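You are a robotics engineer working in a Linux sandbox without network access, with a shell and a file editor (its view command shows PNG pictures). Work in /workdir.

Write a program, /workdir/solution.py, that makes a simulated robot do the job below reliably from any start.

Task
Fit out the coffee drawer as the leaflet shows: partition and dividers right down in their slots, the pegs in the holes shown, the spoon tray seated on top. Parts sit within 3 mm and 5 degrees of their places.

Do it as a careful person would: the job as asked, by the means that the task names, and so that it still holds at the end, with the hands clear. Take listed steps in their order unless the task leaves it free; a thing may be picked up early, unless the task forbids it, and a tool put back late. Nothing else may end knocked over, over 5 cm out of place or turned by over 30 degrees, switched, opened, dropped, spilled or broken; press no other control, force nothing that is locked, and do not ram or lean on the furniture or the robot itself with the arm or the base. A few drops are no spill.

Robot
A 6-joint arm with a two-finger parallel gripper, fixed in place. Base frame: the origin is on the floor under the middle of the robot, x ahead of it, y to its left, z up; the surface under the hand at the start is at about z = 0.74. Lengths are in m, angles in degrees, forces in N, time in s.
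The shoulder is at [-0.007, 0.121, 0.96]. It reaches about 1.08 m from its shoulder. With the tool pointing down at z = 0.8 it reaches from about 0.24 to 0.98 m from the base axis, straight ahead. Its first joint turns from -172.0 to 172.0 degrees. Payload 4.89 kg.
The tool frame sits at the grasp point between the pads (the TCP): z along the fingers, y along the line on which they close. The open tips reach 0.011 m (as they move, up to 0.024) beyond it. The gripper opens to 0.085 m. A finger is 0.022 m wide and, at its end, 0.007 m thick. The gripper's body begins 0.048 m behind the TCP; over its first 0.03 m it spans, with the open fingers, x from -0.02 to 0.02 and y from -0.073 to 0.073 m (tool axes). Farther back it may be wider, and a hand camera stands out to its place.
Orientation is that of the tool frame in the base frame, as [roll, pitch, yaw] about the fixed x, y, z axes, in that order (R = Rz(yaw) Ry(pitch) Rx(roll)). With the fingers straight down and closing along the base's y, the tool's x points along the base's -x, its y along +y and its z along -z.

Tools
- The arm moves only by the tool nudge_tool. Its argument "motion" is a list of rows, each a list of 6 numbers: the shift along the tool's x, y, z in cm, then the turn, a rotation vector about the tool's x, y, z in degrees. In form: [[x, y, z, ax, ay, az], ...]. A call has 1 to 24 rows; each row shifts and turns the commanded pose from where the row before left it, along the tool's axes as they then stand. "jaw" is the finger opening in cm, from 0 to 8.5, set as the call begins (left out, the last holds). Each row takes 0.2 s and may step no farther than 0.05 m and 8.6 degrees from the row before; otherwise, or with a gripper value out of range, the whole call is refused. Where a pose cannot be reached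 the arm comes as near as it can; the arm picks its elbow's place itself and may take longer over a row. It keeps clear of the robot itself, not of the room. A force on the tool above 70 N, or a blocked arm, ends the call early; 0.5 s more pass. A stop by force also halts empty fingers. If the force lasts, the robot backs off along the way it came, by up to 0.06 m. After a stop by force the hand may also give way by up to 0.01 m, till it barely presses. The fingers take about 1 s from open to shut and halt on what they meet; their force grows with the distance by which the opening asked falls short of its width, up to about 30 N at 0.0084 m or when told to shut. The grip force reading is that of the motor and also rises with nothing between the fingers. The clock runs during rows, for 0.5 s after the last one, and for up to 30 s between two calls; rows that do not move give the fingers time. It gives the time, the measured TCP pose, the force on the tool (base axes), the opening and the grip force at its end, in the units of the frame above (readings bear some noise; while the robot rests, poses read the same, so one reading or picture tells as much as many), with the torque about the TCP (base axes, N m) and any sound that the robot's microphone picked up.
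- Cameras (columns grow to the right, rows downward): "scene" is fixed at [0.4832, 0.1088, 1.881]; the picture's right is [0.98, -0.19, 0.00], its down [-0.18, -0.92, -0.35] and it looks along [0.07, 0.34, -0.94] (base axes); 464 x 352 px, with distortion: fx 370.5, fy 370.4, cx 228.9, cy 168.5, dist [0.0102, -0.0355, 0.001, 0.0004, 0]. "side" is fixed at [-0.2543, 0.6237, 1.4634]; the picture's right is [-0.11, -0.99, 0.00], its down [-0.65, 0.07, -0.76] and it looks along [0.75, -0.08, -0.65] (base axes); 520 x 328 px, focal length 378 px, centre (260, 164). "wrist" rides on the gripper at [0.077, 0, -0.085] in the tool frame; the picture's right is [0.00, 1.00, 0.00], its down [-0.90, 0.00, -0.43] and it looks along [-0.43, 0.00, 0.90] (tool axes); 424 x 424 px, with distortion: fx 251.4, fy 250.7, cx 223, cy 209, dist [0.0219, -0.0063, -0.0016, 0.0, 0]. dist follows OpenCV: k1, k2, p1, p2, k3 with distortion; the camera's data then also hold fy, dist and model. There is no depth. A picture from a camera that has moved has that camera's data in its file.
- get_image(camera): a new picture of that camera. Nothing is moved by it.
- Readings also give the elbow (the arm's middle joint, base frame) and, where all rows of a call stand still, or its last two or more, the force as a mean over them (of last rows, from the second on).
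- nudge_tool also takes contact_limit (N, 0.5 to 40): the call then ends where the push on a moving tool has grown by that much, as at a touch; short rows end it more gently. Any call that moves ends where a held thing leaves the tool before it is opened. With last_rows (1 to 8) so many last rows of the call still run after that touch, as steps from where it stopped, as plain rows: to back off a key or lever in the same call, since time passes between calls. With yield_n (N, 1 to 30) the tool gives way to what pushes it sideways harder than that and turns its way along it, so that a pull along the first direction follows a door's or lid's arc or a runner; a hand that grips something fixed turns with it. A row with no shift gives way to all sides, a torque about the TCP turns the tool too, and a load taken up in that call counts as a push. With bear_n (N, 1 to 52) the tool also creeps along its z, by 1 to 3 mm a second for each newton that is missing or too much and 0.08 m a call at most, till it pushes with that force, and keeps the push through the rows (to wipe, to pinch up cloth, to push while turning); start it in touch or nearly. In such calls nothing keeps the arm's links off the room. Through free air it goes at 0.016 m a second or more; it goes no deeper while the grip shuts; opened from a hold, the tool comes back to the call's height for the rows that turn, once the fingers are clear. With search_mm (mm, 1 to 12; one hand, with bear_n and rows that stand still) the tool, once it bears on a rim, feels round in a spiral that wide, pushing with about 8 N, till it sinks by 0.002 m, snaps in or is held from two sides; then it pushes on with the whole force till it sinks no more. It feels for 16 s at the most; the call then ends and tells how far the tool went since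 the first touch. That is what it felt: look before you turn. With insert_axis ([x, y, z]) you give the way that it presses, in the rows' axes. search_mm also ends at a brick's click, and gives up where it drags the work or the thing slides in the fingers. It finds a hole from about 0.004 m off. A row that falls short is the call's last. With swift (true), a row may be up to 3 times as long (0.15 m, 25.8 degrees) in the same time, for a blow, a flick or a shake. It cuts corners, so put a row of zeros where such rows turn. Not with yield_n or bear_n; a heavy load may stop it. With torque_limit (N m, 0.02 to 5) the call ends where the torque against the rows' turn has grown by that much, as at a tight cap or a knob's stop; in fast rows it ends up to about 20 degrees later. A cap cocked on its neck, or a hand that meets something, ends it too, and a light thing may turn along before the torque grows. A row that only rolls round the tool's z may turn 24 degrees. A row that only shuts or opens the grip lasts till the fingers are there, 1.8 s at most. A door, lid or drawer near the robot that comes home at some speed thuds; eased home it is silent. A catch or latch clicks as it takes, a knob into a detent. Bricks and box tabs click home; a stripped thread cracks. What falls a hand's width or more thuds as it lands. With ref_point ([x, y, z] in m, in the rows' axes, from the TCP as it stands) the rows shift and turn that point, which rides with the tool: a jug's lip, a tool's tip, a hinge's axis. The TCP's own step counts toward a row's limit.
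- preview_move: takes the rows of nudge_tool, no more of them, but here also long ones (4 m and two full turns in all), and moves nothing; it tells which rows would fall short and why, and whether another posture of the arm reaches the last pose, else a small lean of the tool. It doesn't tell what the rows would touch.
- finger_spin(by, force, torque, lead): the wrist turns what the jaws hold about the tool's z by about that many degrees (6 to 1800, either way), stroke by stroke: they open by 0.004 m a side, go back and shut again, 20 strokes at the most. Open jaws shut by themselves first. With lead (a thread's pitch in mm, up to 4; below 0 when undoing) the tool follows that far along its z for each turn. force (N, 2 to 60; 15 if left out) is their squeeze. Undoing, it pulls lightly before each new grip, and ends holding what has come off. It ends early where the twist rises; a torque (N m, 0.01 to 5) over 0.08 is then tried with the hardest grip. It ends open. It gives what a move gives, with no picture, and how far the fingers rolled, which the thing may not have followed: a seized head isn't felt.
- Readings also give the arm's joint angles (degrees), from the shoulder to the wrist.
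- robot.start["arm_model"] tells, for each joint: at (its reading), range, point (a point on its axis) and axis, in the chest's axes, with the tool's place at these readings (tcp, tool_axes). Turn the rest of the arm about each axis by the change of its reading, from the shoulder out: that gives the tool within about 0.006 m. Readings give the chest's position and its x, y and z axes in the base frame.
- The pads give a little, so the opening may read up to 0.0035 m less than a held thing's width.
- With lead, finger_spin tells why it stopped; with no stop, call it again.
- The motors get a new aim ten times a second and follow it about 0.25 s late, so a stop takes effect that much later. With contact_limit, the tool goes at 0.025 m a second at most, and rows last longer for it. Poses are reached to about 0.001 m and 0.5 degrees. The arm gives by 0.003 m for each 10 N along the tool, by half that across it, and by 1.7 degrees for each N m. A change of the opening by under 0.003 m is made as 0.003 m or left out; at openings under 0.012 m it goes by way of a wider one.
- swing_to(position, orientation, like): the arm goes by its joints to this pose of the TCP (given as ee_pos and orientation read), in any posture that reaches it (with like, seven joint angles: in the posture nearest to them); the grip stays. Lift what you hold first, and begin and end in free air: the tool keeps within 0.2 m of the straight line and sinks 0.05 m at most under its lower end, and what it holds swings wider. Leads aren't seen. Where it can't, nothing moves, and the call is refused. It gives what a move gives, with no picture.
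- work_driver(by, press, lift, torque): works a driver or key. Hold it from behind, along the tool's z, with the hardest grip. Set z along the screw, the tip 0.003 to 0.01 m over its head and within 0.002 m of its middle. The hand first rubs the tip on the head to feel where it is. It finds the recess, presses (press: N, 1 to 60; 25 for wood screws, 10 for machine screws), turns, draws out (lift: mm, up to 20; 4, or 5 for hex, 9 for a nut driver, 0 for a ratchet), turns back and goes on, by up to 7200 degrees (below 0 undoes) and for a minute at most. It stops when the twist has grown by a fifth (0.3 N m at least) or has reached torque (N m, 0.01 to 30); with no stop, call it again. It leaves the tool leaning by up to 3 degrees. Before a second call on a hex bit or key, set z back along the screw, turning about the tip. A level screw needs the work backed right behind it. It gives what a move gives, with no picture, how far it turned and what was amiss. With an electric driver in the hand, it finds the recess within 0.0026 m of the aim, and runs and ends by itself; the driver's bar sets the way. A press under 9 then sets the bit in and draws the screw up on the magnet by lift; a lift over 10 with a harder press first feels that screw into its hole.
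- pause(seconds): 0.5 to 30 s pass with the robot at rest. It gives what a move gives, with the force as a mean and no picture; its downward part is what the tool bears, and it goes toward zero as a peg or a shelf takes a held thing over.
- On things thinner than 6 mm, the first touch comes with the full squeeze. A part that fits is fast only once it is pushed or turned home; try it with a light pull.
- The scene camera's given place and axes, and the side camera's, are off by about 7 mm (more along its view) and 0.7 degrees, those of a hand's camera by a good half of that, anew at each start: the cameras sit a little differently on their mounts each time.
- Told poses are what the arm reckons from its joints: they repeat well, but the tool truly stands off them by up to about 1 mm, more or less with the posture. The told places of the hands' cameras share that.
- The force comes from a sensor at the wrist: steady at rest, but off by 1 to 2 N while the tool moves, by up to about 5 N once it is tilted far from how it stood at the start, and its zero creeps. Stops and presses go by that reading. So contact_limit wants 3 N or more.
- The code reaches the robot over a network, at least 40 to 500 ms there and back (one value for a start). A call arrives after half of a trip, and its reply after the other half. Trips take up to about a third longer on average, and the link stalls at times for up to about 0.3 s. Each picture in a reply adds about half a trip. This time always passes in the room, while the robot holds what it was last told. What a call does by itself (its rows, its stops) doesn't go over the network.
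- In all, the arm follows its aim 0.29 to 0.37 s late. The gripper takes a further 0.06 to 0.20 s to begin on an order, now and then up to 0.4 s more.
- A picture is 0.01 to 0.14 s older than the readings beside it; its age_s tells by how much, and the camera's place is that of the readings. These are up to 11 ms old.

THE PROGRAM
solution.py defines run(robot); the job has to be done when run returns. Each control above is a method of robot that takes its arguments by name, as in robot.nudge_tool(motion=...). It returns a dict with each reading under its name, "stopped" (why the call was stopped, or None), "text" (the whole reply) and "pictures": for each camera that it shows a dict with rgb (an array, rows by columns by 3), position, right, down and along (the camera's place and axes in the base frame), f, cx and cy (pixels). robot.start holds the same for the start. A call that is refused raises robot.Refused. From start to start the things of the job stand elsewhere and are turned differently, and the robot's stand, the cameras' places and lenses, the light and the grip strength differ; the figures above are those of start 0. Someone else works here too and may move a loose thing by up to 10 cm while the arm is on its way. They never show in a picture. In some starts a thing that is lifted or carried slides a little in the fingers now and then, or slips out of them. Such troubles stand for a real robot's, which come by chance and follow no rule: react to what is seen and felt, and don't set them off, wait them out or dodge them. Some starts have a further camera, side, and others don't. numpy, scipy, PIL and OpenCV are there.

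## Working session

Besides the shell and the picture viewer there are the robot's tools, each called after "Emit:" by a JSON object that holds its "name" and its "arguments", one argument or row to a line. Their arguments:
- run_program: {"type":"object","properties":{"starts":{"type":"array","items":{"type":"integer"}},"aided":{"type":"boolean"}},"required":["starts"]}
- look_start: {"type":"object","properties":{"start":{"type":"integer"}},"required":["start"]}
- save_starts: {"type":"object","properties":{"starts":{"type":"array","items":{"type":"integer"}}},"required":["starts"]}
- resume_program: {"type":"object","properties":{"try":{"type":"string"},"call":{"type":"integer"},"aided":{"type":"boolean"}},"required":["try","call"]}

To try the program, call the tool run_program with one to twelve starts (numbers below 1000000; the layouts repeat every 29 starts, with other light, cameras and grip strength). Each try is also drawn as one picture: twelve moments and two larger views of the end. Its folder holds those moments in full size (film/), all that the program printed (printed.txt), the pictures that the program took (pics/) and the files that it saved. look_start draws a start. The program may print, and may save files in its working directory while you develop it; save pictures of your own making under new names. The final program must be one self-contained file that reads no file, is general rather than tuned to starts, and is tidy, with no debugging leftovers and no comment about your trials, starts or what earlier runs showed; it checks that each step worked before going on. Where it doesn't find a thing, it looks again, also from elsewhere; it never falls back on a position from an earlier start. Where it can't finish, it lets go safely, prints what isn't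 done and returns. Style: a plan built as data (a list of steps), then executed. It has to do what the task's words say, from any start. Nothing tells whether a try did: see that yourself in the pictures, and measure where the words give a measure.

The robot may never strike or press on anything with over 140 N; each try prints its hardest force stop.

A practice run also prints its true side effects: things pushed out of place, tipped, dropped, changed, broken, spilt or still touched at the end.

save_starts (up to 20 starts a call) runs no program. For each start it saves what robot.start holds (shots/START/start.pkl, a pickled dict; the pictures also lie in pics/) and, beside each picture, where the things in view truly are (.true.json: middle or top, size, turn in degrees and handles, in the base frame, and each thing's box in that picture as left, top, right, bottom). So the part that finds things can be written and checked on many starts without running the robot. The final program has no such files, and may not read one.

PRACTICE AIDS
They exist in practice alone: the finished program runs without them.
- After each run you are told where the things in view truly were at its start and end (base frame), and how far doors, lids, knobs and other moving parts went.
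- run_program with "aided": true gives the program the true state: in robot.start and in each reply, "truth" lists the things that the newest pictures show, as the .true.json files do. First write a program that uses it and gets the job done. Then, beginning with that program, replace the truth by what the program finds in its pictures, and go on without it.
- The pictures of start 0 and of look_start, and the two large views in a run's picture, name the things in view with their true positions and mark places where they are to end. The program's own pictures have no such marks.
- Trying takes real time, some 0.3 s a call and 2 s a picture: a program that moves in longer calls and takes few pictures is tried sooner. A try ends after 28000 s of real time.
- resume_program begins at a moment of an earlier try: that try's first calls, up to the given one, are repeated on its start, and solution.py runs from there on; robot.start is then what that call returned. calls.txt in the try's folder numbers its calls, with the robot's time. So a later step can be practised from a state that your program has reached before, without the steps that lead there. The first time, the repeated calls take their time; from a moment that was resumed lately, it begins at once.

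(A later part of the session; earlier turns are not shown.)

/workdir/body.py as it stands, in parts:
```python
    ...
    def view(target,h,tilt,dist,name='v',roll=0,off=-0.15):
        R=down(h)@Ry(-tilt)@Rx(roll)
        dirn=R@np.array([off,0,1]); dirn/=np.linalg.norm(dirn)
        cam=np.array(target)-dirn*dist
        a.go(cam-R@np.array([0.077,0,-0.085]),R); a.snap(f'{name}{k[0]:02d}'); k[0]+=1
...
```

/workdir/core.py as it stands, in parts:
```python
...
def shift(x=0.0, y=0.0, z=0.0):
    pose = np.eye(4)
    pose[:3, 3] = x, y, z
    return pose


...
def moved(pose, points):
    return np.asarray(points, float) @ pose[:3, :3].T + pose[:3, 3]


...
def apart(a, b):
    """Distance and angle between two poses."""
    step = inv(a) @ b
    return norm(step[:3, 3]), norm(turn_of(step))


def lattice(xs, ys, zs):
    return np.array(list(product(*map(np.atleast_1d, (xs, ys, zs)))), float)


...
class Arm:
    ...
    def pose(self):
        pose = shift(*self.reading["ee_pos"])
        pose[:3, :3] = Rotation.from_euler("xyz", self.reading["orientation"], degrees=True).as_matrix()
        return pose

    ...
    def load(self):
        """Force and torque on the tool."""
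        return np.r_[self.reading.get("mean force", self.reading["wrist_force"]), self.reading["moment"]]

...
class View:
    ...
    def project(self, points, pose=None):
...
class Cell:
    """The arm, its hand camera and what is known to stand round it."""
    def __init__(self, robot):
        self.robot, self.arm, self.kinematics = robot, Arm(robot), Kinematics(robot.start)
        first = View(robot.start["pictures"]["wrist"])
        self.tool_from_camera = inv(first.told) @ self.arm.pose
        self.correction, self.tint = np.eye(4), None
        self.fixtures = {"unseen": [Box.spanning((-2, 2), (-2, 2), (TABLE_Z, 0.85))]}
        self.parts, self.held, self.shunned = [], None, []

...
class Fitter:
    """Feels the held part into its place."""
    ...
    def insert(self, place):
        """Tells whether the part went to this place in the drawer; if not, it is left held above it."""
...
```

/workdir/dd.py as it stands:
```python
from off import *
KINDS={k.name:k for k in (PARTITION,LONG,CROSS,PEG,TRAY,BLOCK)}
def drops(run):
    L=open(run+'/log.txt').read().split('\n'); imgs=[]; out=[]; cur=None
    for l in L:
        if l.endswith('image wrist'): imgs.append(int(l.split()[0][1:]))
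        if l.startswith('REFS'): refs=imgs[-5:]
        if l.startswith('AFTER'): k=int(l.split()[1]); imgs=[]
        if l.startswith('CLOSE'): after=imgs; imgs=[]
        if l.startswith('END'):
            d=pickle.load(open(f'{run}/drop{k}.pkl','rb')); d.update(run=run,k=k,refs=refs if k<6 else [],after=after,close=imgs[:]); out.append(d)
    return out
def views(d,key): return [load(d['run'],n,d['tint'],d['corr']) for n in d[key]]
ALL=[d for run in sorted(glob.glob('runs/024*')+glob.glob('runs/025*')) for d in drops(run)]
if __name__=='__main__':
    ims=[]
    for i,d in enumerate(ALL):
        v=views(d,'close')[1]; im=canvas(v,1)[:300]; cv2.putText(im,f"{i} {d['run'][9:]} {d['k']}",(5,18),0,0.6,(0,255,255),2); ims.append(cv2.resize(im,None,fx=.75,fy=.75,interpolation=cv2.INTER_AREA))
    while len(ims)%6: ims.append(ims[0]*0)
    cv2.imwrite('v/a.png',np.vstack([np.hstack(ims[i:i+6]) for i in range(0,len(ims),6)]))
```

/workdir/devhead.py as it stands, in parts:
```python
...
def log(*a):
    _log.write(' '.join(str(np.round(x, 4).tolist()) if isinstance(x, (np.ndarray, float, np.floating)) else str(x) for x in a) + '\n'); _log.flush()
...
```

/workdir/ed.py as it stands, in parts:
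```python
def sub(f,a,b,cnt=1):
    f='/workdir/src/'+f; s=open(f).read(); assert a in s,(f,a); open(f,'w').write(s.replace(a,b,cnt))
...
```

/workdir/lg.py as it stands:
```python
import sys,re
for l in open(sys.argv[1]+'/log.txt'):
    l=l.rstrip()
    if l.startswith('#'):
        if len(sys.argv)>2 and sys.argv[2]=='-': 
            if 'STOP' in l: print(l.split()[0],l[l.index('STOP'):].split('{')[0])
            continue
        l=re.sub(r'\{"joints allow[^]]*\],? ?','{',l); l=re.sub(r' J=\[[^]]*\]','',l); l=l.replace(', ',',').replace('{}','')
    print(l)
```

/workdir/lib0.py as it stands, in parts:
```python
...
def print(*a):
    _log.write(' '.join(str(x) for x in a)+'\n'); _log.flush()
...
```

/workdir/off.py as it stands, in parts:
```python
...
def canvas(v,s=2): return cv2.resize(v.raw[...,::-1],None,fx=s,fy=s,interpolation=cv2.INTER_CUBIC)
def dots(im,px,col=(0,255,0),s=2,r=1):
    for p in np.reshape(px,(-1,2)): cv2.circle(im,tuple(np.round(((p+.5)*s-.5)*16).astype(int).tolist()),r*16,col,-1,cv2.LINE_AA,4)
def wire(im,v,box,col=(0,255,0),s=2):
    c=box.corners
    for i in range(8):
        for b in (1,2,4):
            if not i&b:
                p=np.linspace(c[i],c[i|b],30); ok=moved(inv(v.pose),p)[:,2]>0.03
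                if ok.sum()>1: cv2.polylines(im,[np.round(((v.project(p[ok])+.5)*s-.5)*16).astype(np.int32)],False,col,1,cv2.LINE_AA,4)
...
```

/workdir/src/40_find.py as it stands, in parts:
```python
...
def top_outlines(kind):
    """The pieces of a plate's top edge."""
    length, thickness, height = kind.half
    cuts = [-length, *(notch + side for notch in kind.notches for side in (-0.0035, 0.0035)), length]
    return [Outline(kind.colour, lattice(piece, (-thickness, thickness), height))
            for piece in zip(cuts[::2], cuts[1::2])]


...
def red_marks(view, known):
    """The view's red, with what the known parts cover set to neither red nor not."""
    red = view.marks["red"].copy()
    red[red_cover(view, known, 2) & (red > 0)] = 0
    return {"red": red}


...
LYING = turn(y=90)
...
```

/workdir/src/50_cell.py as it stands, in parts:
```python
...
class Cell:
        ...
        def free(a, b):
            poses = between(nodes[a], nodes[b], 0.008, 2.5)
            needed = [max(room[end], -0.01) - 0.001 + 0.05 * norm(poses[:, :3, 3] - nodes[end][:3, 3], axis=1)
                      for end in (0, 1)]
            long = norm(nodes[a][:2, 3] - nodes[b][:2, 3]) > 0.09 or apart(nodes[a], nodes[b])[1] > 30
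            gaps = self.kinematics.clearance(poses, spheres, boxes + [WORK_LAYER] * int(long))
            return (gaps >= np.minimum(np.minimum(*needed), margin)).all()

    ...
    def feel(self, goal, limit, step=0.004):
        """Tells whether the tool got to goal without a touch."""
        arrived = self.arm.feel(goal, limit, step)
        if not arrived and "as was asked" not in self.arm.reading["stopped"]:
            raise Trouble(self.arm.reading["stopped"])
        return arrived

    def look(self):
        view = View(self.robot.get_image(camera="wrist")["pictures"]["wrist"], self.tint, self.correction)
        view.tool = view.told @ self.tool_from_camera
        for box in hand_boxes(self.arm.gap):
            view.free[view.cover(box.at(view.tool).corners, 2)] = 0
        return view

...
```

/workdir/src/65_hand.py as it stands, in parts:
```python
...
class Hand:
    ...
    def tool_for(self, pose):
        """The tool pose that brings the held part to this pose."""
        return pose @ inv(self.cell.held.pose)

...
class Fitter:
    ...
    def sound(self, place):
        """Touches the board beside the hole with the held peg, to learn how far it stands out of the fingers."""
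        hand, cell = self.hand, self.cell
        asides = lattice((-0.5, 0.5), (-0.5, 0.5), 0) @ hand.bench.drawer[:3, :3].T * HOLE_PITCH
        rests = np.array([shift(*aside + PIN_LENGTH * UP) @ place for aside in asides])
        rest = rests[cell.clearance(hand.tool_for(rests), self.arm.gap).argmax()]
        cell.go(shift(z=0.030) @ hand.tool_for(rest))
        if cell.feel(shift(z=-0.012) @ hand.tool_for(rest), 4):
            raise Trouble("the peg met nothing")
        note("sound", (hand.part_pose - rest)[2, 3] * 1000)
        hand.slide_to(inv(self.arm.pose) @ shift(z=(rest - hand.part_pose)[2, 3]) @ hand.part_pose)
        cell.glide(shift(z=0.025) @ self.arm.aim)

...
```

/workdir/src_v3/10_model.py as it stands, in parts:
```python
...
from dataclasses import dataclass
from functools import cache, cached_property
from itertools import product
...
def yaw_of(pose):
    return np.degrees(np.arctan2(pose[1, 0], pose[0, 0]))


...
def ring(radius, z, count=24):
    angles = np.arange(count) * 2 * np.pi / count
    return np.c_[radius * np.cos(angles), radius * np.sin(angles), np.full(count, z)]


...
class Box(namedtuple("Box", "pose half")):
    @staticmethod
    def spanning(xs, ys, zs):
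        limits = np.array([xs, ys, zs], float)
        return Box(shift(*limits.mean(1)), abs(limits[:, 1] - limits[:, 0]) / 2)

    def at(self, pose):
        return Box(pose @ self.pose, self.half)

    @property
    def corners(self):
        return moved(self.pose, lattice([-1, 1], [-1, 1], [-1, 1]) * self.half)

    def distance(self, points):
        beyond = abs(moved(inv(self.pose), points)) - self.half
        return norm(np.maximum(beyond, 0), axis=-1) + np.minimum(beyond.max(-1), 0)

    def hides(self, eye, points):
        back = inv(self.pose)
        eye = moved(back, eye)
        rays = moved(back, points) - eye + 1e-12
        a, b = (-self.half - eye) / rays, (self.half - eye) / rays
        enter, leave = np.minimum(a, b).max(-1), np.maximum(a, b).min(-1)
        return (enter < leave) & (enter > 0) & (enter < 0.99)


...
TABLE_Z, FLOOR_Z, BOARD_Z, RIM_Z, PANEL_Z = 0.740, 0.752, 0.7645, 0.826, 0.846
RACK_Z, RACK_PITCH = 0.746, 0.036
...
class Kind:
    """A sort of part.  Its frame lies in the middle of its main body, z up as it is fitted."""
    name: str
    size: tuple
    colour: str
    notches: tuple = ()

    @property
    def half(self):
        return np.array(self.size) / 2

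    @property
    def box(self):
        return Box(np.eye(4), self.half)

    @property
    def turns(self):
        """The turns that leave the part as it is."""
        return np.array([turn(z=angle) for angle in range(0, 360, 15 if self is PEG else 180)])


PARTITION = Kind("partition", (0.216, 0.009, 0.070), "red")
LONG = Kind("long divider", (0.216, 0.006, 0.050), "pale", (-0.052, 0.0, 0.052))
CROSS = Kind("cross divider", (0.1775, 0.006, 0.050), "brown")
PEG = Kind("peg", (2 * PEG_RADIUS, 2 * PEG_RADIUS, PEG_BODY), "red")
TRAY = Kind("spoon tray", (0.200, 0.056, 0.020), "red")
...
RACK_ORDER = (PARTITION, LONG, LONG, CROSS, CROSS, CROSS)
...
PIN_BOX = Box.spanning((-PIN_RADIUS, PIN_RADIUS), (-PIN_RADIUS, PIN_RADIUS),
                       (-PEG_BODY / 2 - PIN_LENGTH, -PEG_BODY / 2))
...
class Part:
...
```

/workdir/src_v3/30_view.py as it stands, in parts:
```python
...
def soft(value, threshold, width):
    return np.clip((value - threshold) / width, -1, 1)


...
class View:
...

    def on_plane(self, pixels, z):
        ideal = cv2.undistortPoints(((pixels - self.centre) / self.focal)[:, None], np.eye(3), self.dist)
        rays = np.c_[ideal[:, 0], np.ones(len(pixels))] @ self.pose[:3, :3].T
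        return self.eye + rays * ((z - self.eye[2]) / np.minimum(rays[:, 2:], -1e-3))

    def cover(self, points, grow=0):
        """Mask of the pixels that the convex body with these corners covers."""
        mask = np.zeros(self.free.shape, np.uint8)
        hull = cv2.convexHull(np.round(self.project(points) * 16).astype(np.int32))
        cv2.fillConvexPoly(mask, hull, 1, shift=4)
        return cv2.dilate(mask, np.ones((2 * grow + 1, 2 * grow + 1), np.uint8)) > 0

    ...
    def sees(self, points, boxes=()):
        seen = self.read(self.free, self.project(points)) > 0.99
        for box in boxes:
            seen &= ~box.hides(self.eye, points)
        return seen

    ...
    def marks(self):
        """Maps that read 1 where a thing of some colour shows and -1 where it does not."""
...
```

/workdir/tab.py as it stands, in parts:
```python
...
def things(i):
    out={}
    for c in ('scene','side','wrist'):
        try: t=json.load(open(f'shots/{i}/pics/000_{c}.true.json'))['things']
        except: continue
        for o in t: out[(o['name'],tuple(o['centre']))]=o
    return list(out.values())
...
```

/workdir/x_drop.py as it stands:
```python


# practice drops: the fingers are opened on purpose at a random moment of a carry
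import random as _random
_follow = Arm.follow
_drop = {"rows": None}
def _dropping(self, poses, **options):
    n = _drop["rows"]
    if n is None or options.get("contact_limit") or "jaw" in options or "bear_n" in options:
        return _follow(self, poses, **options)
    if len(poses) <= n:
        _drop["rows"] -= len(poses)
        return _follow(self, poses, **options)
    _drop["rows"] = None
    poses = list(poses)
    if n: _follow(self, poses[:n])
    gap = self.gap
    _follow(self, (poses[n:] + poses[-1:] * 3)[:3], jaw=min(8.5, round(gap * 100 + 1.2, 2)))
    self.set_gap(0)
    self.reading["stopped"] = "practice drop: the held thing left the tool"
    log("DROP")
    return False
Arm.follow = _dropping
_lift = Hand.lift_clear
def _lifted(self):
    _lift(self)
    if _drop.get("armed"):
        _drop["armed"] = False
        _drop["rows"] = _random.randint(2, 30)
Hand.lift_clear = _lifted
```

View /workdir/v/a.png

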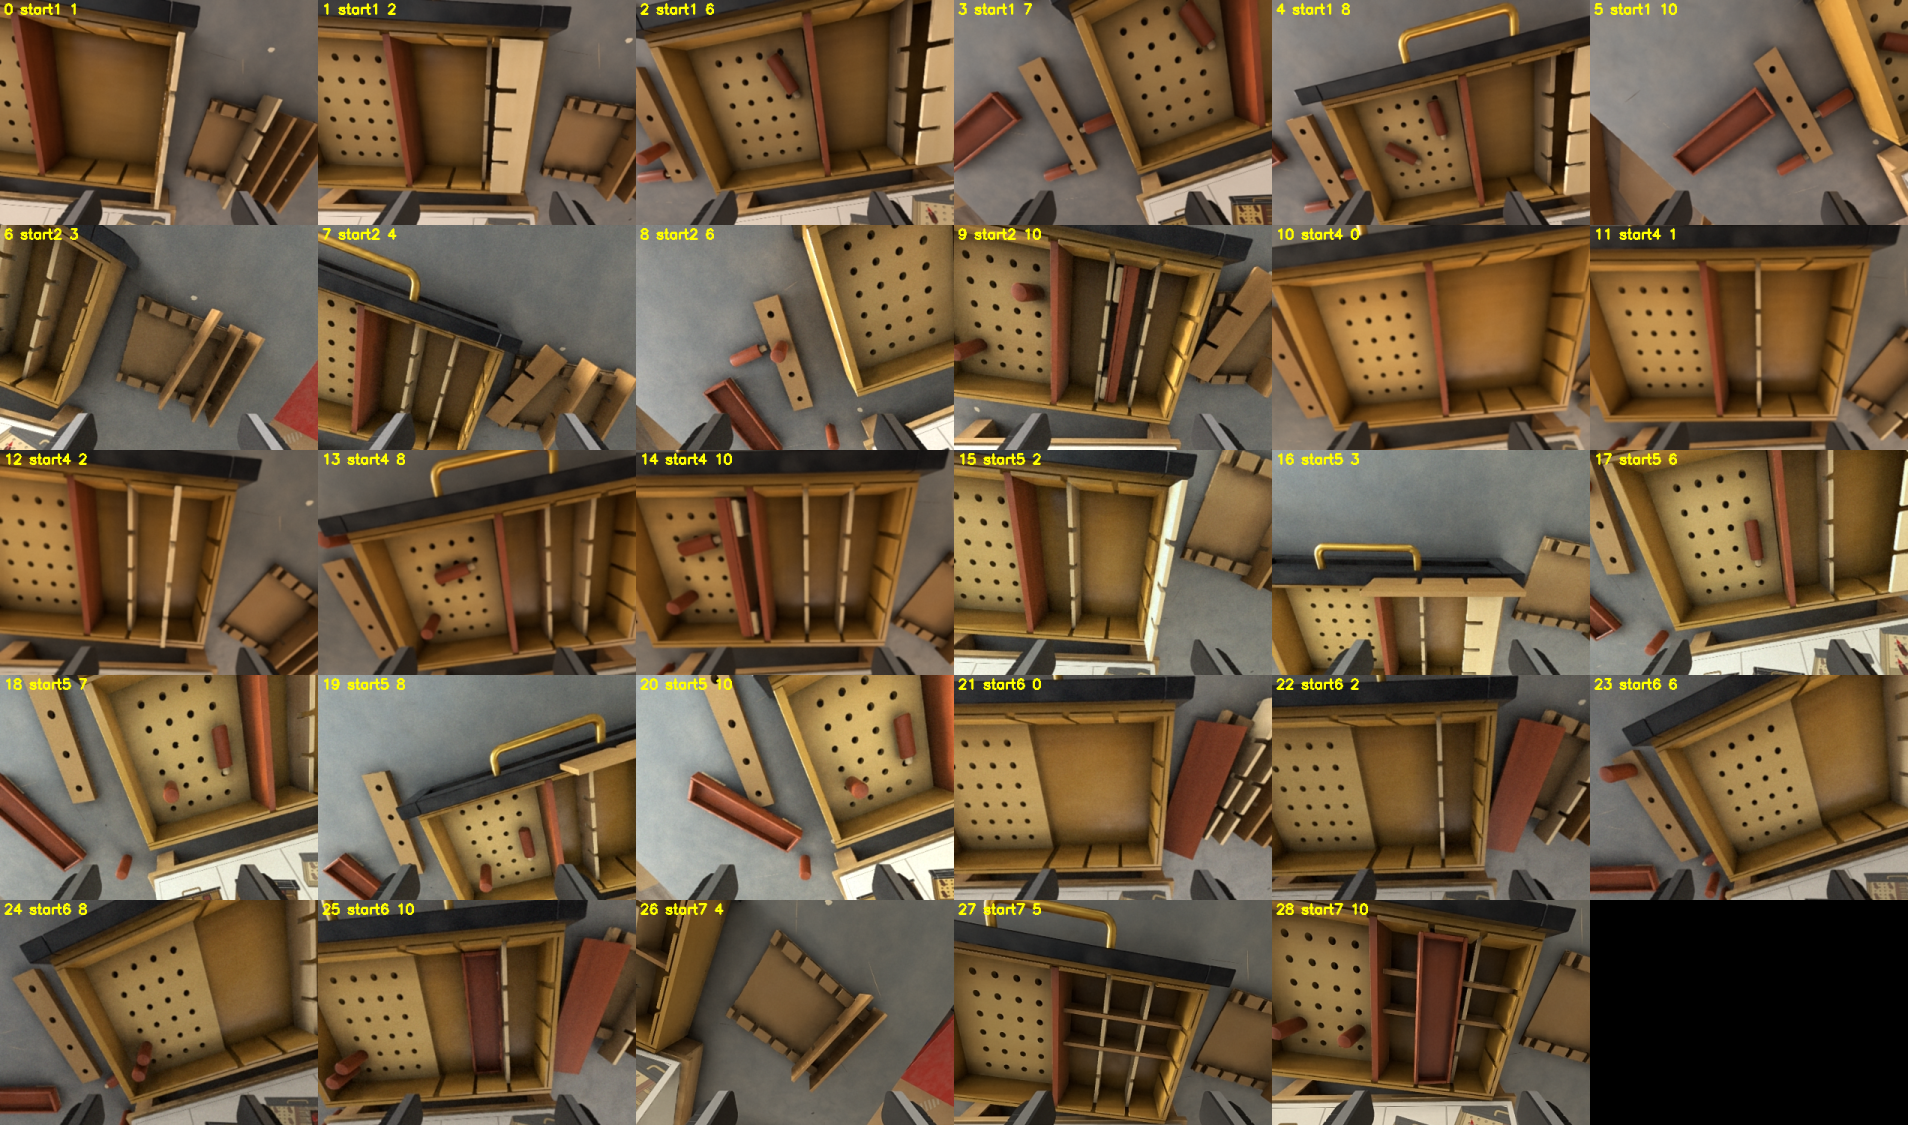

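```bash
cd /workdir; for r in runs/024*; do python3 lg.py $r | grep -B3 -A9 "^sound 7" | cut -c1-175; done
```

```text
#205 nudge rows=3  t=428.1 p=[0.6436,0.1758,0.834] o=[179.9,-0.1,-143.8] F=[-0.1,-0.2,-0.8] M=[0.05,0.0,-0.01] gap=0.022 g=29.0  
#206 nudge rows=20  t=433.2 p=[0.5612,0.4275,0.8592] o=[179.9,-0.2,-143.8] F=[0.1,-0.2,-0.3] M=[0.04,0.01,-0.02] gap=0.022 g=28.9  
#207 nudge rows=14 {'contact_limit': 4} t=435.6 p=[0.5624,0.4271,0.8365] o=[179.9,-0.1,-143.8] F=[-0.5,0.3,1.4] M=[-0.04,-0.08,0.02] gap=0.022 g=28.8 STOP stopped in row 9: th
sound 7.8009
#208 nudge rows=3  t=437.1 p=[0.561,0.4272,0.8614] o=[179.9,-0.2,-143.8] F=[-0.2,0.0,-0.8] M=[0.0,-0.02,0.0] gap=0.022 g=29.2  
#209 nudge rows=3  t=438.6 p=[0.5639,0.4043,0.8613] o=[179.9,-0.2,-143.8] F=[-0.2,0.5,0.2] M=[-0.06,0.01,0.0] gap=0.022 g=28.6  
#210 nudge rows=7 {'contact_limit': 6} t=440.4 p=[0.5637,0.4047,0.8492] o=[179.9,-0.1,-143.8] F=[-0.3,0.1,0.5] M=[-0.02,-0.04,0.01] gap=0.022 g=28.9 STOP stopped in row 5: the
#211 nudge rows=1  t=441.6 p=[0.5635,0.4045,0.867] o=[179.9,-0.2,-143.8] F=[-0.5,0.0,-0.8] M=[0.0,-0.05,-0.01] gap=0.022 g=29.0  
#212 nudge rows=3 {'jaw': 3.4} t=443.1 p=[0.5638,0.4048,0.8857] o=[179.9,-0.2,-143.8] F=[-0.7,0.2,-0.7] M=[-0.02,-0.09,-0.02] gap=0.0344 g=0.1  {'mean force': [-0.76,0.11,-0.4
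#213 nudge rows=1 {'jaw': 0.0} t=444.8 p=[0.5638,0.4048,0.8856] o=[179.9,-0.2,-143.8] F=[-0.7,0.4,-0.6] M=[-0.04,-0.09,-0.02] gap=0.0 g=23.1  {'mean force': [-0.74,0.22,-0.68]
DROP
TROUBLE practice drop: the held thing left the tool
#214 nudge rows=3  t=446.2 p=[0.5638,0.4048,0.8856] o=[179.9,-0.2,-143.8] F=[-0.9,0.4,-0.7] M=[-0.04,-0.12,-0.03] gap=0.0 g=22.6  {'mean force': [-0.73,0.22,-0.7],"joints allo
#163 nudge rows=3  t=332.5 p=[0.8344,0.2297,0.8354] o=[-179.9,0.0,-160.6] F=[-0.4,0.5,-1.0] M=[-0.07,-0.07,-0.01] gap=0.0216 g=27.0  
#164 nudge rows=20  t=337.6 p=[0.5526,0.4272,0.8598] o=[180.0,0.1,-145.4] F=[0.2,0.6,-0.3] M=[-0.1,0.0,0.0] gap=0.0216 g=26.3  
#165 nudge rows=14 {'contact_limit': 4} t=339.9 p=[0.5527,0.4269,0.8367] o=[180.0,0.1,-145.4] F=[-0.2,0.1,-0.4] M=[-0.02,-0.04,-0.01] gap=0.0216 g=27.0 STOP stopped in row 8: 
sound 7.1992
#166 nudge rows=3  t=341.4 p=[0.5528,0.4268,0.8626] o=[180.0,0.1,-145.4] F=[0.5,0.1,-0.7] M=[-0.02,0.05,-0.02] gap=0.0216 g=27.1  
#167 nudge rows=3  t=342.8 p=[0.5758,0.4284,0.8623] o=[180.0,0.1,-145.5] F=[-0.2,0.3,-0.5] M=[-0.06,-0.04,-0.01] gap=0.0216 g=26.6  
#168 nudge rows=8 {'contact_limit': 6} t=345.2 p=[0.5753,0.4285,0.8468] o=[180.0,0.1,-145.4] F=[-0.2,0.3,-0.4] M=[-0.05,-0.05,0.0] gap=0.0216 g=27.0  {'mean force': [0.0,0.44,
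#169 nudge rows=11 {'contact_limit': 5} t=348.3 p=[0.5754,0.4286,0.8182] o=[180.0,0.1,-145.4] F=[-0.1,0.5,-0.2] M=[-0.04,0.01,0.0] gap=0.0216 g=26.8  {'mean force': [-0.42,0.5
lowered [0, 0] -7.4995
#170 nudge rows=1 {'jaw': 4.4} t=349.7 p=[0.5754,0.4286,0.8182] o=[180.0,0.1,-145.4] F=[-0.5,0.2,0.2] M=[-0.03,-0.09,0.0] gap=0.0443 g=0.0  {'mean force': [-0.27,0.46,0.0],"jo
#171 nudge rows=3 {'jaw': 5.63} t=351.1 p=[0.5755,0.4285,0.8654] o=[180.0,0.1,-145.4] F=[-0.3,0.3,-0.9] M=[-0.04,-0.05,-0.01] gap=0.0565 g=0.0  
#172 nudge rows=1 {'jaw': 0.0} t=352.9 p=[0.5755,0.4285,0.8653] o=[180.0,0.1,-145.4] F=[-0.3,0.1,-0.6] M=[-0.02,-0.06,-0.01] gap=0.0 g=14.6  {'mean force': [-0.21,0.32,-0.91],
DROP
```

```bash
cd /workdir; python3 - <<'E'
from ed import *
sub('50_cell.py','''    def look(self):''','''    def touch(self, goal, limit):
        """Goes towards goal until the tool has twice been stopped at the same place; tells whether it was."""
        for _ in range(5):
            before = self.arm.pose
            if self.feel(goal, limit):
                return False
            if apart(before, self.arm.pose)[0] < 0.002:
                break
        return True

    def look(self):''')
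sub('65_hand.py','''        if cell.feel(shift(z=-0.012) @ hand.tool_for(rest), 4):''','''        if not cell.touch(shift(z=-0.012) @ hand.tool_for(rest), 4):''')
E
python3 build.py; cat > e1.py <<'E'
from dd import *
def change(view, earlier):
    h,w=view.free.shape
    grid=lattice(np.arange(h),np.arange(w),0)[:,1::-1]
    rays=np.c_[(grid-view.centre)/view.focal,np.ones(len(grid))]
    px=earlier.project(moved(view.pose,rays*0.42))-view.project(moved(view.pose,rays*0.42))+grid
    old=cv2.remap(earlier.rgb,px.reshape(h,w,2).astype(np.float32),None,cv2.INTER_CUBIC,borderMode=cv2.BORDER_REPLICATE)
    new,old=(np.log(np.maximum(cv2.GaussianBlur(x,(0,0),1.0),0)+15) for x in (view.rgb,old))
    d=new-old; d-=np.median(d,(0,1))
    return d
if __name__=='__main__':
    import sys
    rows=[]
    for i in map(int,sys.argv[1:]):
        d=ALL[i]; ims=[]
        for a,b in zip(views(d,'after'),views(d,'refs')):
            c=change(a,b); ims.append(np.clip(128+c[:280,:,::-1]*300,0,255).astype(np.uint8))
        rows.append(np.hstack(ims))
    cv2.imwrite('v/a.png',cv2.resize(np.vstack(rows),None,fx=.85,fy=.85,interpolation=cv2.INTER_AREA))
E
python3 e1.py 0 6 7 16 26
```

```text
(no output)
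```

View /workdir/v/a.png

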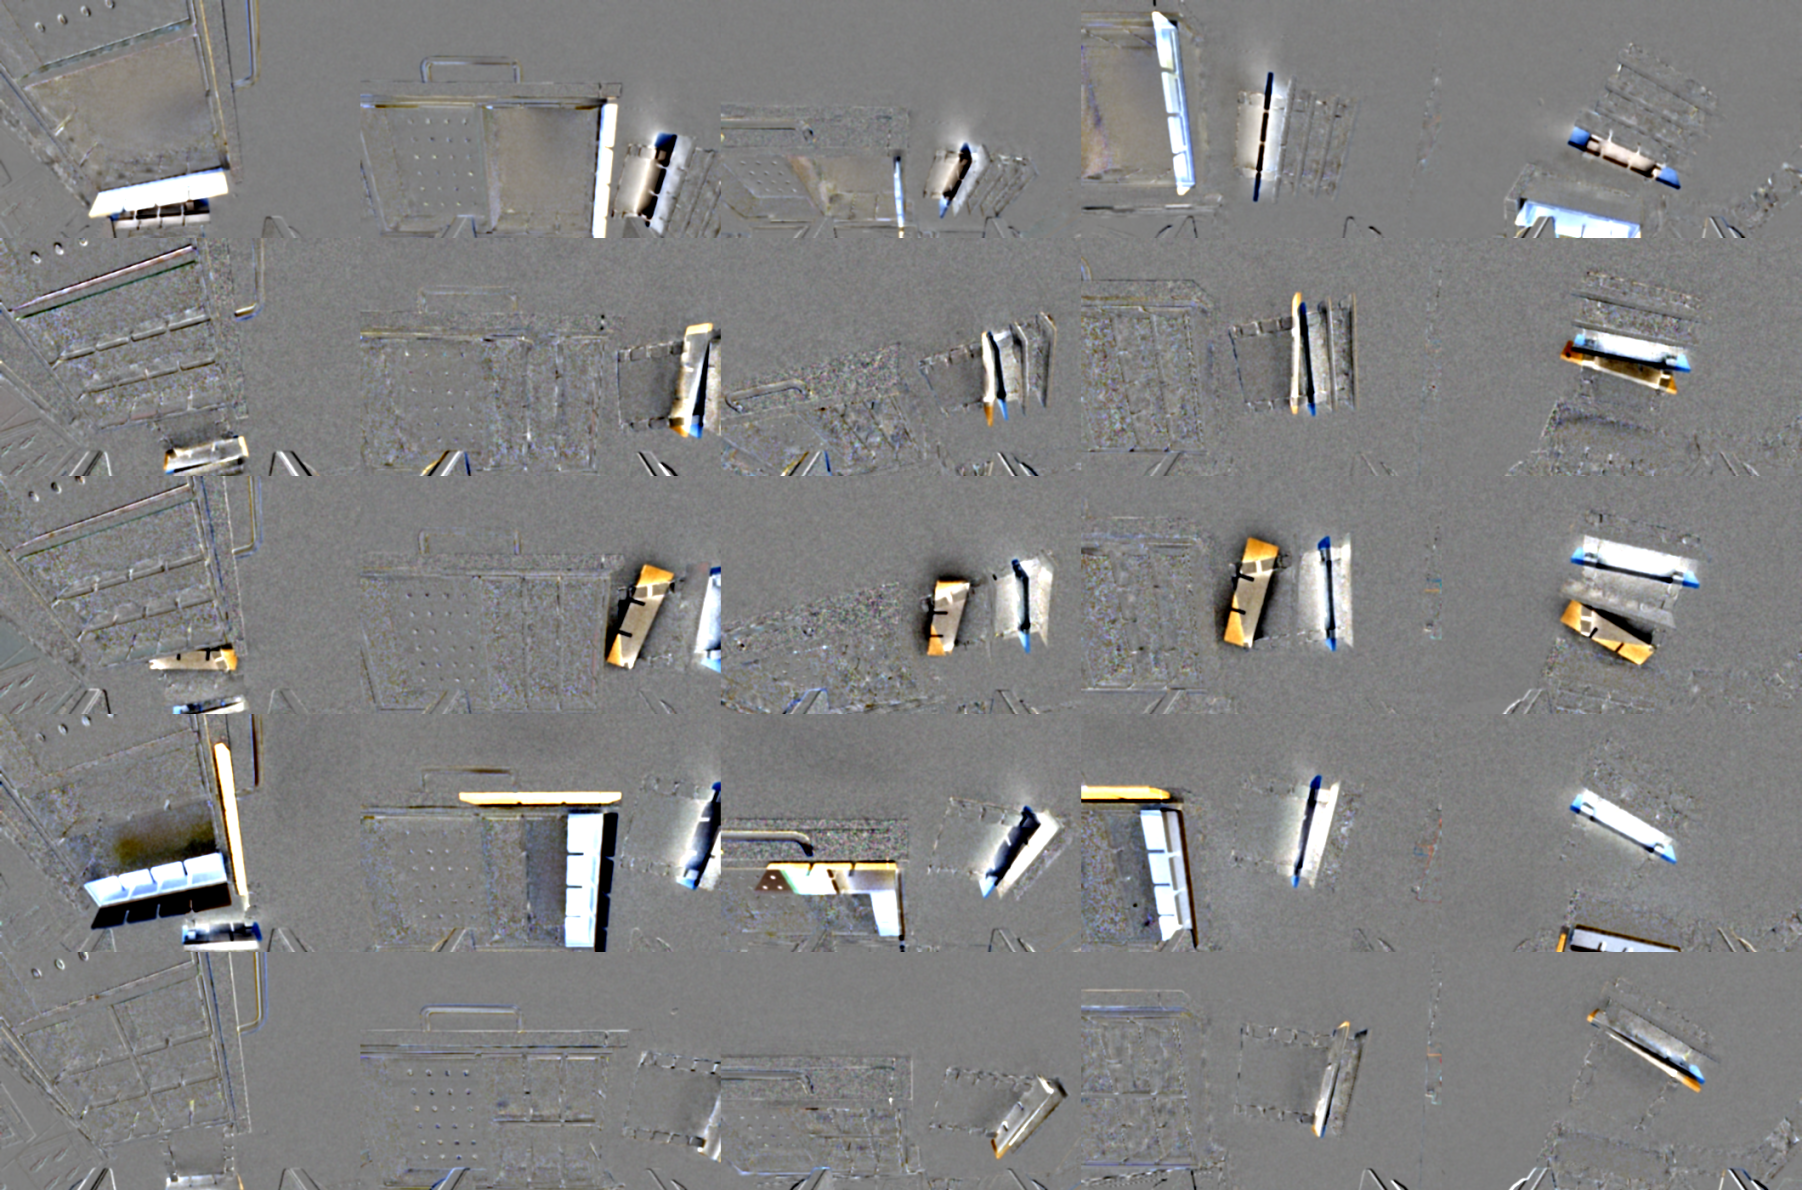

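```bash
cd /workdir
python3 - <<'E'
from ed import *
sub('10_model.py','''    def hides(self, eye, points):
        back = inv(self.pose)
        eye = moved(back, eye)
        rays = moved(back, points) - eye + 1e-12
        a, b = (-self.half - eye) / rays, (self.half - eye) / rays
        enter, leave = np.minimum(a, b).max(-1), np.maximum(a, b).min(-1)
        return (enter < leave) & (enter > 0) & (enter < 0.99)
''','''    def entry(self, eye, points):
        """At what share of its way to each point a ray from eye meets the box."""
        back = inv(self.pose)
        eye = moved(back, eye)
        rays = moved(back, points) - eye + 1e-12
        a, b = (-self.half - eye) / rays, (self.half - eye) / rays
        enter, leave = np.minimum(a, b).max(-1), np.maximum(a, b).min(-1)
        return np.where((enter < leave) & (enter > 0), enter, np.inf)
''')
sub('30_view.py','seen &= ~box.hides(self.eye, points)','seen &= box.entry(self.eye, points) > 0.99')
sub('30_view.py','''    def on_plane(self, pixels, z):
        ideal = cv2.undistortPoints(((pixels - self.centre) / self.focal)[:, None], np.eye(3), self.dist)
        rays = np.c_[ideal[:, 0], np.ones(len(pixels))] @ self.pose[:3, :3].T
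        return''','''    @property
    def pixels(self):
        return np.indices(self.free.shape, float)[::-1].transpose(1, 2, 0)

    def rays(self, pixels):
        ideal = cv2.undistortPoints(((pixels - self.centre) / self.focal).reshape(-1, 1, 2), np.eye(3), self.dist)
        return (np.insert(ideal, 2, 1, -1) @ self.pose[:3, :3].T).reshape(*pixels.shape[:-1], 3)

    def on_plane(self, pixels, z):
        rays = self.rays(pixels)
        return''')
sub('10_model.py','''    notches: tuple = ()
''','''    notches: tuple = ()
    notched_side: int = 0
''')
sub('10_model.py','(-0.052, 0.0, 0.052))\n','(-0.052, 0.0, 0.052), 1)\n')
sub('10_model.py','0.050), "brown")\nPEG','0.050), "brown", (-0.029, 0.029), -1)\nPEG')
sub('40_find.py','''    cuts = [-length, *(notch + side for notch in kind.notches for side in (-0.0035, 0.0035)), length]''','''    gaps = [notch + side for notch in kind.notches for side in (-0.0035, 0.0035) if kind.notched_side > 0]
    cuts = [-length, *gaps, length]''')
E
cat > src/45_stray.py <<'E'


# ------------------------------------------------------------------- finding what has fallen

DIRECTIONS = 12


def edge_maps(image):
    """For each direction of an edge, how clearly one shows at each pixel, from 0 to 1."""
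    dx, dy = (cv2.Sobel(image, -1, *order, scale=1 / 8) for order in ((1, 0), (0, 1)))
    maps = []
    for angle in np.arange(DIRECTIONS) * np.pi / DIRECTIONS:
        cos, sin = float(np.cos(angle)), float(np.sin(angle))
        stroke = cv2.line(np.zeros((7, 7), np.float32), *np.rint(3 + 3 * np.outer((1, -1), (cos, sin))).astype(int), 1)
        across, along = (norm(cv2.filter2D(slope, -1, stroke / stroke.sum()), axis=2)
                         for slope in (cos * dy - sin * dx, cos * dx + sin * dy))
        strength = np.maximum(across - 1.5 * along - 0.008, 0)
        maps.append(strength / (cv2.dilate(strength, np.ones((3, 3), np.uint8)) + 0.03))
    return np.array(maps)


def log_image(rgb):
    return np.log(np.maximum(cv2.GaussianBlur(rgb, (0, 0), 0.7), 0) + 15)


class Clues:
    """What one view tells of where a fallen part may lie: its area, its edges and what stands in front."""

    def __init__(self, view, boxes, area, edges=None):
        self.view, self.area = view, area
        ahead = view.eye + view.rays(view.pixels[::2, ::2])
        depth = np.min([box.entry(view.eye, ahead) for box in boxes], axis=0, initial=2.0)
        self.depth = cv2.resize(depth, view.free.shape[::-1], interpolation=cv2.INTER_NEAREST) * view.free
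        self.depth[[0, -1]] = self.depth[:, [0, -1]] = 0
        if edges is not None:
            self.edges = {blur: np.array([cv2.GaussianBlur(layer, (0, 0), blur) * np.sqrt(1 + blur) for layer in edges])
                          for blur in (0.5, 1.5, 3)}

    @classmethod
    def of_red(cls, view, boxes, known):
        return cls(view, boxes, red_marks(view, known)["red"])

    @classmethod
    def of_change(cls, view, boxes, earlier, gone):
        """From what differs since an earlier view of the same place, which still showed the part that has gone."""
        spots = earlier.project(view.eye + view.rays(view.pixels) * 0.42).astype(np.float32)
        before = cv2.remap(earlier.rgb, spots, None, cv2.INTER_CUBIC, borderMode=cv2.BORDER_REPLICATE)
        change = log_image(view.rgb) - log_image(before)
        change -= np.median(change, (0, 1))
        area = np.minimum(soft(norm(cv2.GaussianBlur(change, (0, 0), 1), axis=2), 0.12, 0.08), view.marks["warm"] + 1)
        vacated = view.cover(moved(gone.pose, gone.outline), 3)
        area[vacated] = np.minimum(view.marks["warm"], 0.3)[vacated]
        return cls(view, boxes, area, np.minimum(edge_maps(log_image(view.rgb)), 1.5 * edge_maps(change)))

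    def locate(self, points):
        """Rows and columns of points, and whether they are in sight."""
        pixels = np.clip(np.rint(self.view.project(points)), 0, np.subtract(self.area.shape[::-1], 1)).astype(int)
        rows, columns = pixels[..., 1], pixels[..., 0]
        return rows, columns, (points - self.view.eye) @ self.view.pose[:3, 2] < self.depth[rows, columns] + 0.002

    def area_votes(self, points):
        rows, columns, seen = self.locate(points)
        return self.area[rows, columns] * seen, seen

    def edge_votes(self, kind, lines, poses, blur):
        """How clearly these lines on a box show at each of its poses."""
        points = all_moved(poses, lines.reshape(-1, 3)).reshape(len(poses), *lines.shape)
        rows, columns, seen = self.locate(points)
        run = np.diff(self.view.project(points[:, :, (0, -1)]), axis=2)
        direction = np.rint(np.arctan2(run[..., 1], run[..., 0]) / np.pi * DIRECTIONS).astype(int) % DIRECTIONS
        eyes = np.einsum("ni,nij->nj", self.view.eye - poses[:, :3, 3], poses[:, :3, :3])
        faces = np.trunc(lines.mean(1) / kind.half * 1.001)
        seen &= (eyes[:, None] * faces > kind.half).any(2)[..., None]
        return (self.edges[blur][direction, rows, columns] - 0.25) * seen, seen


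def all_moved(poses, points):
    return points @ poses[:, :3, :3].transpose(0, 2, 1) + poses[:, None, :3, 3]


def mean_vote(votes):
    """The mean of what the views say of each pose; where few of them see it, it counts for less."""
    total, count = (sum(vote[k].reshape(len(vote[k]), -1).sum(1) for vote in votes) for k in (0, 1))
    return total / (count + 0.5 * votes[0][1][0].size)


def body_points(kind):
    if kind is PEG:
        return np.vstack([ring(0.009, z, 4) for z in np.linspace(-0.027, 0.027, 5)])
    xs, ys, zs = (np.linspace(-half, half, count) for half, count in zip(kind.half - 0.002, (8, 2, 3)))
    return lattice(xs, ys if kind is TRAY else 0, zs[::2] if kind is TRAY else zs)


def rim_lines(kind):
    """Points along a plate's edges: two lines to each long one, one to each short one."""
    (x, y, z), shares = kind.half, np.linspace(0.08, 0.92, 4)
    return np.array([lattice(side * x * shares, face * y, edge * z) for side, face, edge in product((-1, 1), repeat=3)]
                    + [lattice(end * x, face * y, z * (2 * shares - 1)) for end, face in product((-1, 1), repeat=2)])


def notch_lines(kind):
    _, y, z = kind.half
    return np.array([lattice(notch + side, face * y, kind.notched_side * z * np.linspace(0.2, 0.9, 4))
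                     for notch, side, face in product(kind.notches, (-0.0032, 0.0032), (-1, 1))])


def climb(merit, poses, spreads, rng, tries=30):
    """Improves each pose by random changes of shrinking size; gives the poses, best first, and their merits."""
    for spread in spreads:
        changes = rng.normal(size=(len(poses), tries, 6)) * (rng.random((len(poses), tries, 6)) < 0.5) * spread
        changes[:, 0] = 0
        steps = np.tile(np.eye(4), (len(poses) * tries, 1, 1))
        steps[:, :3, :3] = Rotation.from_rotvec(changes.reshape(-1, 6)[:, 3:]).as_matrix()
        steps[:, :3, 3] = changes.reshape(-1, 6)[:, :3]
        trials = poses.repeat(tries, 0) @ steps
        merits = merit(trials).reshape(len(poses), tries)
        poses = trials[np.arange(len(poses)) * tries + merits.argmax(1)]
    order = np.argsort(-merits.max(1))
    return poses[order], merits.max(1)[order]


class Hunt:
    """A search in all six freedoms for a part that may lie anyhow."""

    def __init__(self, kind, clues, boxes):
        self.kind, self.clues, self.boxes = kind, clues, boxes
        self.rng = np.random.default_rng(0)
        self.body = body_points(kind)
        radii = np.sqrt(np.sum(kind.half ** 2) - kind.half ** 2)
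        self.spread = np.r_[np.ones(3), 1 / radii]

    def sunk(self, points):
        """How deep points lie in the table or in known things."""
        depth, flat = TABLE_Z - points[..., 2], points.reshape(-1, 3)
        low, high = flat.min(0), flat.max(0)
        for box in self.boxes:
            if (box.corners.max(0) > low).all() and (box.corners.min(0) < high).all():
                depth = np.maximum(depth, (box.half - abs(moved(inv(box.pose), points))).min(-1))
        return np.maximum(depth, 0)

    def merit(self, poses, blur):
        points = all_moved(poses, self.body)
        merit = mean_vote([clue.area_votes(points) for clue in self.clues]) - 100 * self.sunk(points).mean(1)
        if self.kind in RACK_ORDER:
            merit += 2 * self.edge_merit(rim_lines(self.kind), poses, blur)
        return merit

    def edge_merit(self, lines, poses, blur):
        return mean_vote([clue.edge_votes(self.kind, lines, poses, blur) for clue in self.clues])

    def seeds(self, frame, xs, ys, count=8000):
        """Random poses, mostly nearly level, about the points that the views vote for."""
        spots = moved(frame, lattice(np.arange(*xs, 0.006), np.arange(*ys, 0.006), np.arange(TABLE_Z + 0.003, 0.89, 0.006)))
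        votes = mean_vote([clue.area_votes(spots[:, None]) for clue in self.clues])
        likely = np.argsort(-votes)[:6000]
        likely = likely[self.sunk(spots[likely]) == 0]
        weights = np.exp(8 * votes[likely])
        angles = self.rng.uniform(-180, 180, (count, 3))
        angles[:, 1] *= self.rng.choice((0.05, 0.15, 0.5), count)
        poses = np.tile(np.eye(4), (count, 1, 1))
        poses[:, :3, :3] = Rotation.from_euler("xyz", angles, degrees=True).as_matrix()
        poses[:, :3, 3] = spots[self.rng.choice(likely, count, p=weights / weights.sum())]
        return poses @ LYING if self.kind is PEG else poses

    def run(self, poses, stages):
        """Narrows these poses down to the best: that pose and its merit."""
        for count, blur, sizes in stages:
            merit = partial(self.merit, blur=blur)
            poses = poses[np.argsort(-merit(poses))[:count]]
            poses, merits = climb(merit, poses, np.outer(np.geomspace(*sizes, 10), self.spread), self.rng)
        return poses[0], merits[0]


WIDE_HUNT = ((80, 3, (0.012, 0.004)), (40, 1.5, (0.006, 0.002)), (12, 0.5, (0.003, 0.0006)))
E
sed -i 's/from functools import cache, cached_property/from functools import cache, cached_property, partial/' src/10_model.py; python3 build.py
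cat > e2.py <<'E'
from dd import *
import sys
def world(d):
    parts=[Part(KINDS[n],p) for n,p in d['parts'] if p[0,3]<4]
    fx={n:[Box(*b) for b in bs] for n,bs in d['fixtures'].items()}
    fx['rack']=[Box.spanning((-0.08,0.08),(-0.105,0.105),(TABLE_Z,RACK_Z)).at(d['rack'])]
    return parts,[b for bs in fx.values() for b in bs]+[b for p in parts for b in p.boxes]
def truth_of(d,pose):
    name={'partition':'drawer partition','peg':'saucer peg'}.get(d['kind'],d['kind'])
    c=[t for n in d['after']+d['close'] for t in load(d['run'],n).truth if t['name']==name]
    return min(c,key=lambda t:norm(pose[:3,3]-t['centre'])) if c else None
def report(i,d,pose,m,t0):
    k=KINDS[d['kind']]; t=truth_of(d,pose); c=pose[:3,3].copy()
    if k is PEG: c=moved(pose,(0,0,-0.0055))
    if k is TRAY: c=moved(pose,(0,0,-0.004))
    print(i,d['kind'],'merit',round(m,2),'err',t and ((c-t['centre'])*1000).round(1),'tilt',round(np.degrees(np.arccos(pose[2,2]))),t and t['tilt'],'yaw',round(yaw_of(pose)),t and t['yaw'],'t',round(time.time()-t0,1),flush=True)
def tile(i,d,pose,n=2):
    k=KINDS[d['kind']]; out=[]
    for v in views(d,'close')[1:1+n]:
        im=canvas(v,2); wire(im,v,k.box.at(pose))
        if k is PEG: wire(im,v,PIN_BOX.at(pose),(255,255,0))
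        if k.notches: dots(im,v.project(moved(pose,notch_lines(k).reshape(-1,3))),(255,0,255))
        c=np.clip(v.project(pose[:3,3])*2,190,848-190).astype(int); im=im[c[1]-190:c[1]+190,c[0]-190:c[0]+190].copy(); cv2.putText(im,str(i),(5,18),0,0.6,(0,255,255),2); out.append(im)
    return out
def save(ims,cols=5):
    while len(ims)%cols: ims.append(ims[0]*0)
    cv2.imwrite('v/a.png',np.vstack([np.hstack(ims[i:i+cols]) for i in range(0,len(ims),cols)]))
if __name__=='__main__':
  ims=[]
  for i in map(int,sys.argv[1:]):
    d=ALL[i]; k=KINDS[d['kind']]; parts,boxes=world(d); t0=time.time()
    if d['refs']:
        cl=[Clues.of_change(a,boxes,b,Part(k,d['origin'])) for a,b in zip(views(d,'after'),views(d,'refs'))]
        h=Hunt(k,cl,boxes); pose,m=h.run(h.seeds(d['drawer'],(-0.66,0.05),(-0.35,0.25)),WIDE_HUNT)
    else:
        cl=[Clues.of_red(a,boxes,parts) for a in views(d,'close')]
        h=Hunt(k,cl,boxes); pose,m=h.run(h.seeds(shift(*d['last'][:2]),(-0.2,0.2),(-0.2,0.2)),WIDE_HUNT)
    report(i,d,pose,m,t0); ims+=tile(i,d,pose,1)
  save(ims)
E
python3 e2.py 0 1 6 7 10 11 12 15 16 21 22 26 27
```

```text
0 long divider merit 1.68 err [0.  0.2 0.9] tilt 179 0 yaw -129 51.0 t 6.3
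1 long divider merit 1.75 err [ 0.1 -0.7  0.5] tilt 90 90 yaw 51 51.0 t 6.1
6 cross divider merit 1.29 err [-0.1  1.2 -0.3] tilt 180 0 yaw -136 44.0 t 5.9
7 cross divider merit 1.47 err [-1.3  0.6 -0. ] tilt 92 90 yaw -152 27.0 t 5.7
10 partition merit 1.55 err [-6.4 -8.9 -0.3] tilt 179 0 yaw 50 50.0 t 5.9
11 long divider merit 1.54 err [ 2.1 -1.8  0.5] tilt 177 0 yaw -131 50.0 t 5.6
12 long divider merit 1.57 err [ 0.2 -0.   0.6] tilt 175 5 yaw -131 50.0 t 5.0
15 long divider merit 1.55 err [-1.4  0.3  0.5] tilt 180 0 yaw -129 51.0 t 5.6
16 cross divider merit 1.66 err [-0.   0.1 -1.1] tilt 1 0 yaw -39 -39.0 t 5.6
21 partition merit 1.35 err [-0.8  1.3  0.8] tilt 64 64 yaw -7 -7.0 t 5.6
22 long divider merit 1.69 err [0.1 0.8 0.9] tilt 179 0 yaw -172 8.0 t 5.3
26 cross divider merit 0.75 err [-0.2 -0.   0.4] tilt 175 6 yaw -147 33.0 t 5.9
27 cross divider merit 1.74 err [12.7 -7.1  1.2] tilt 171 0 yaw 134 -46.0 t 5.7
```

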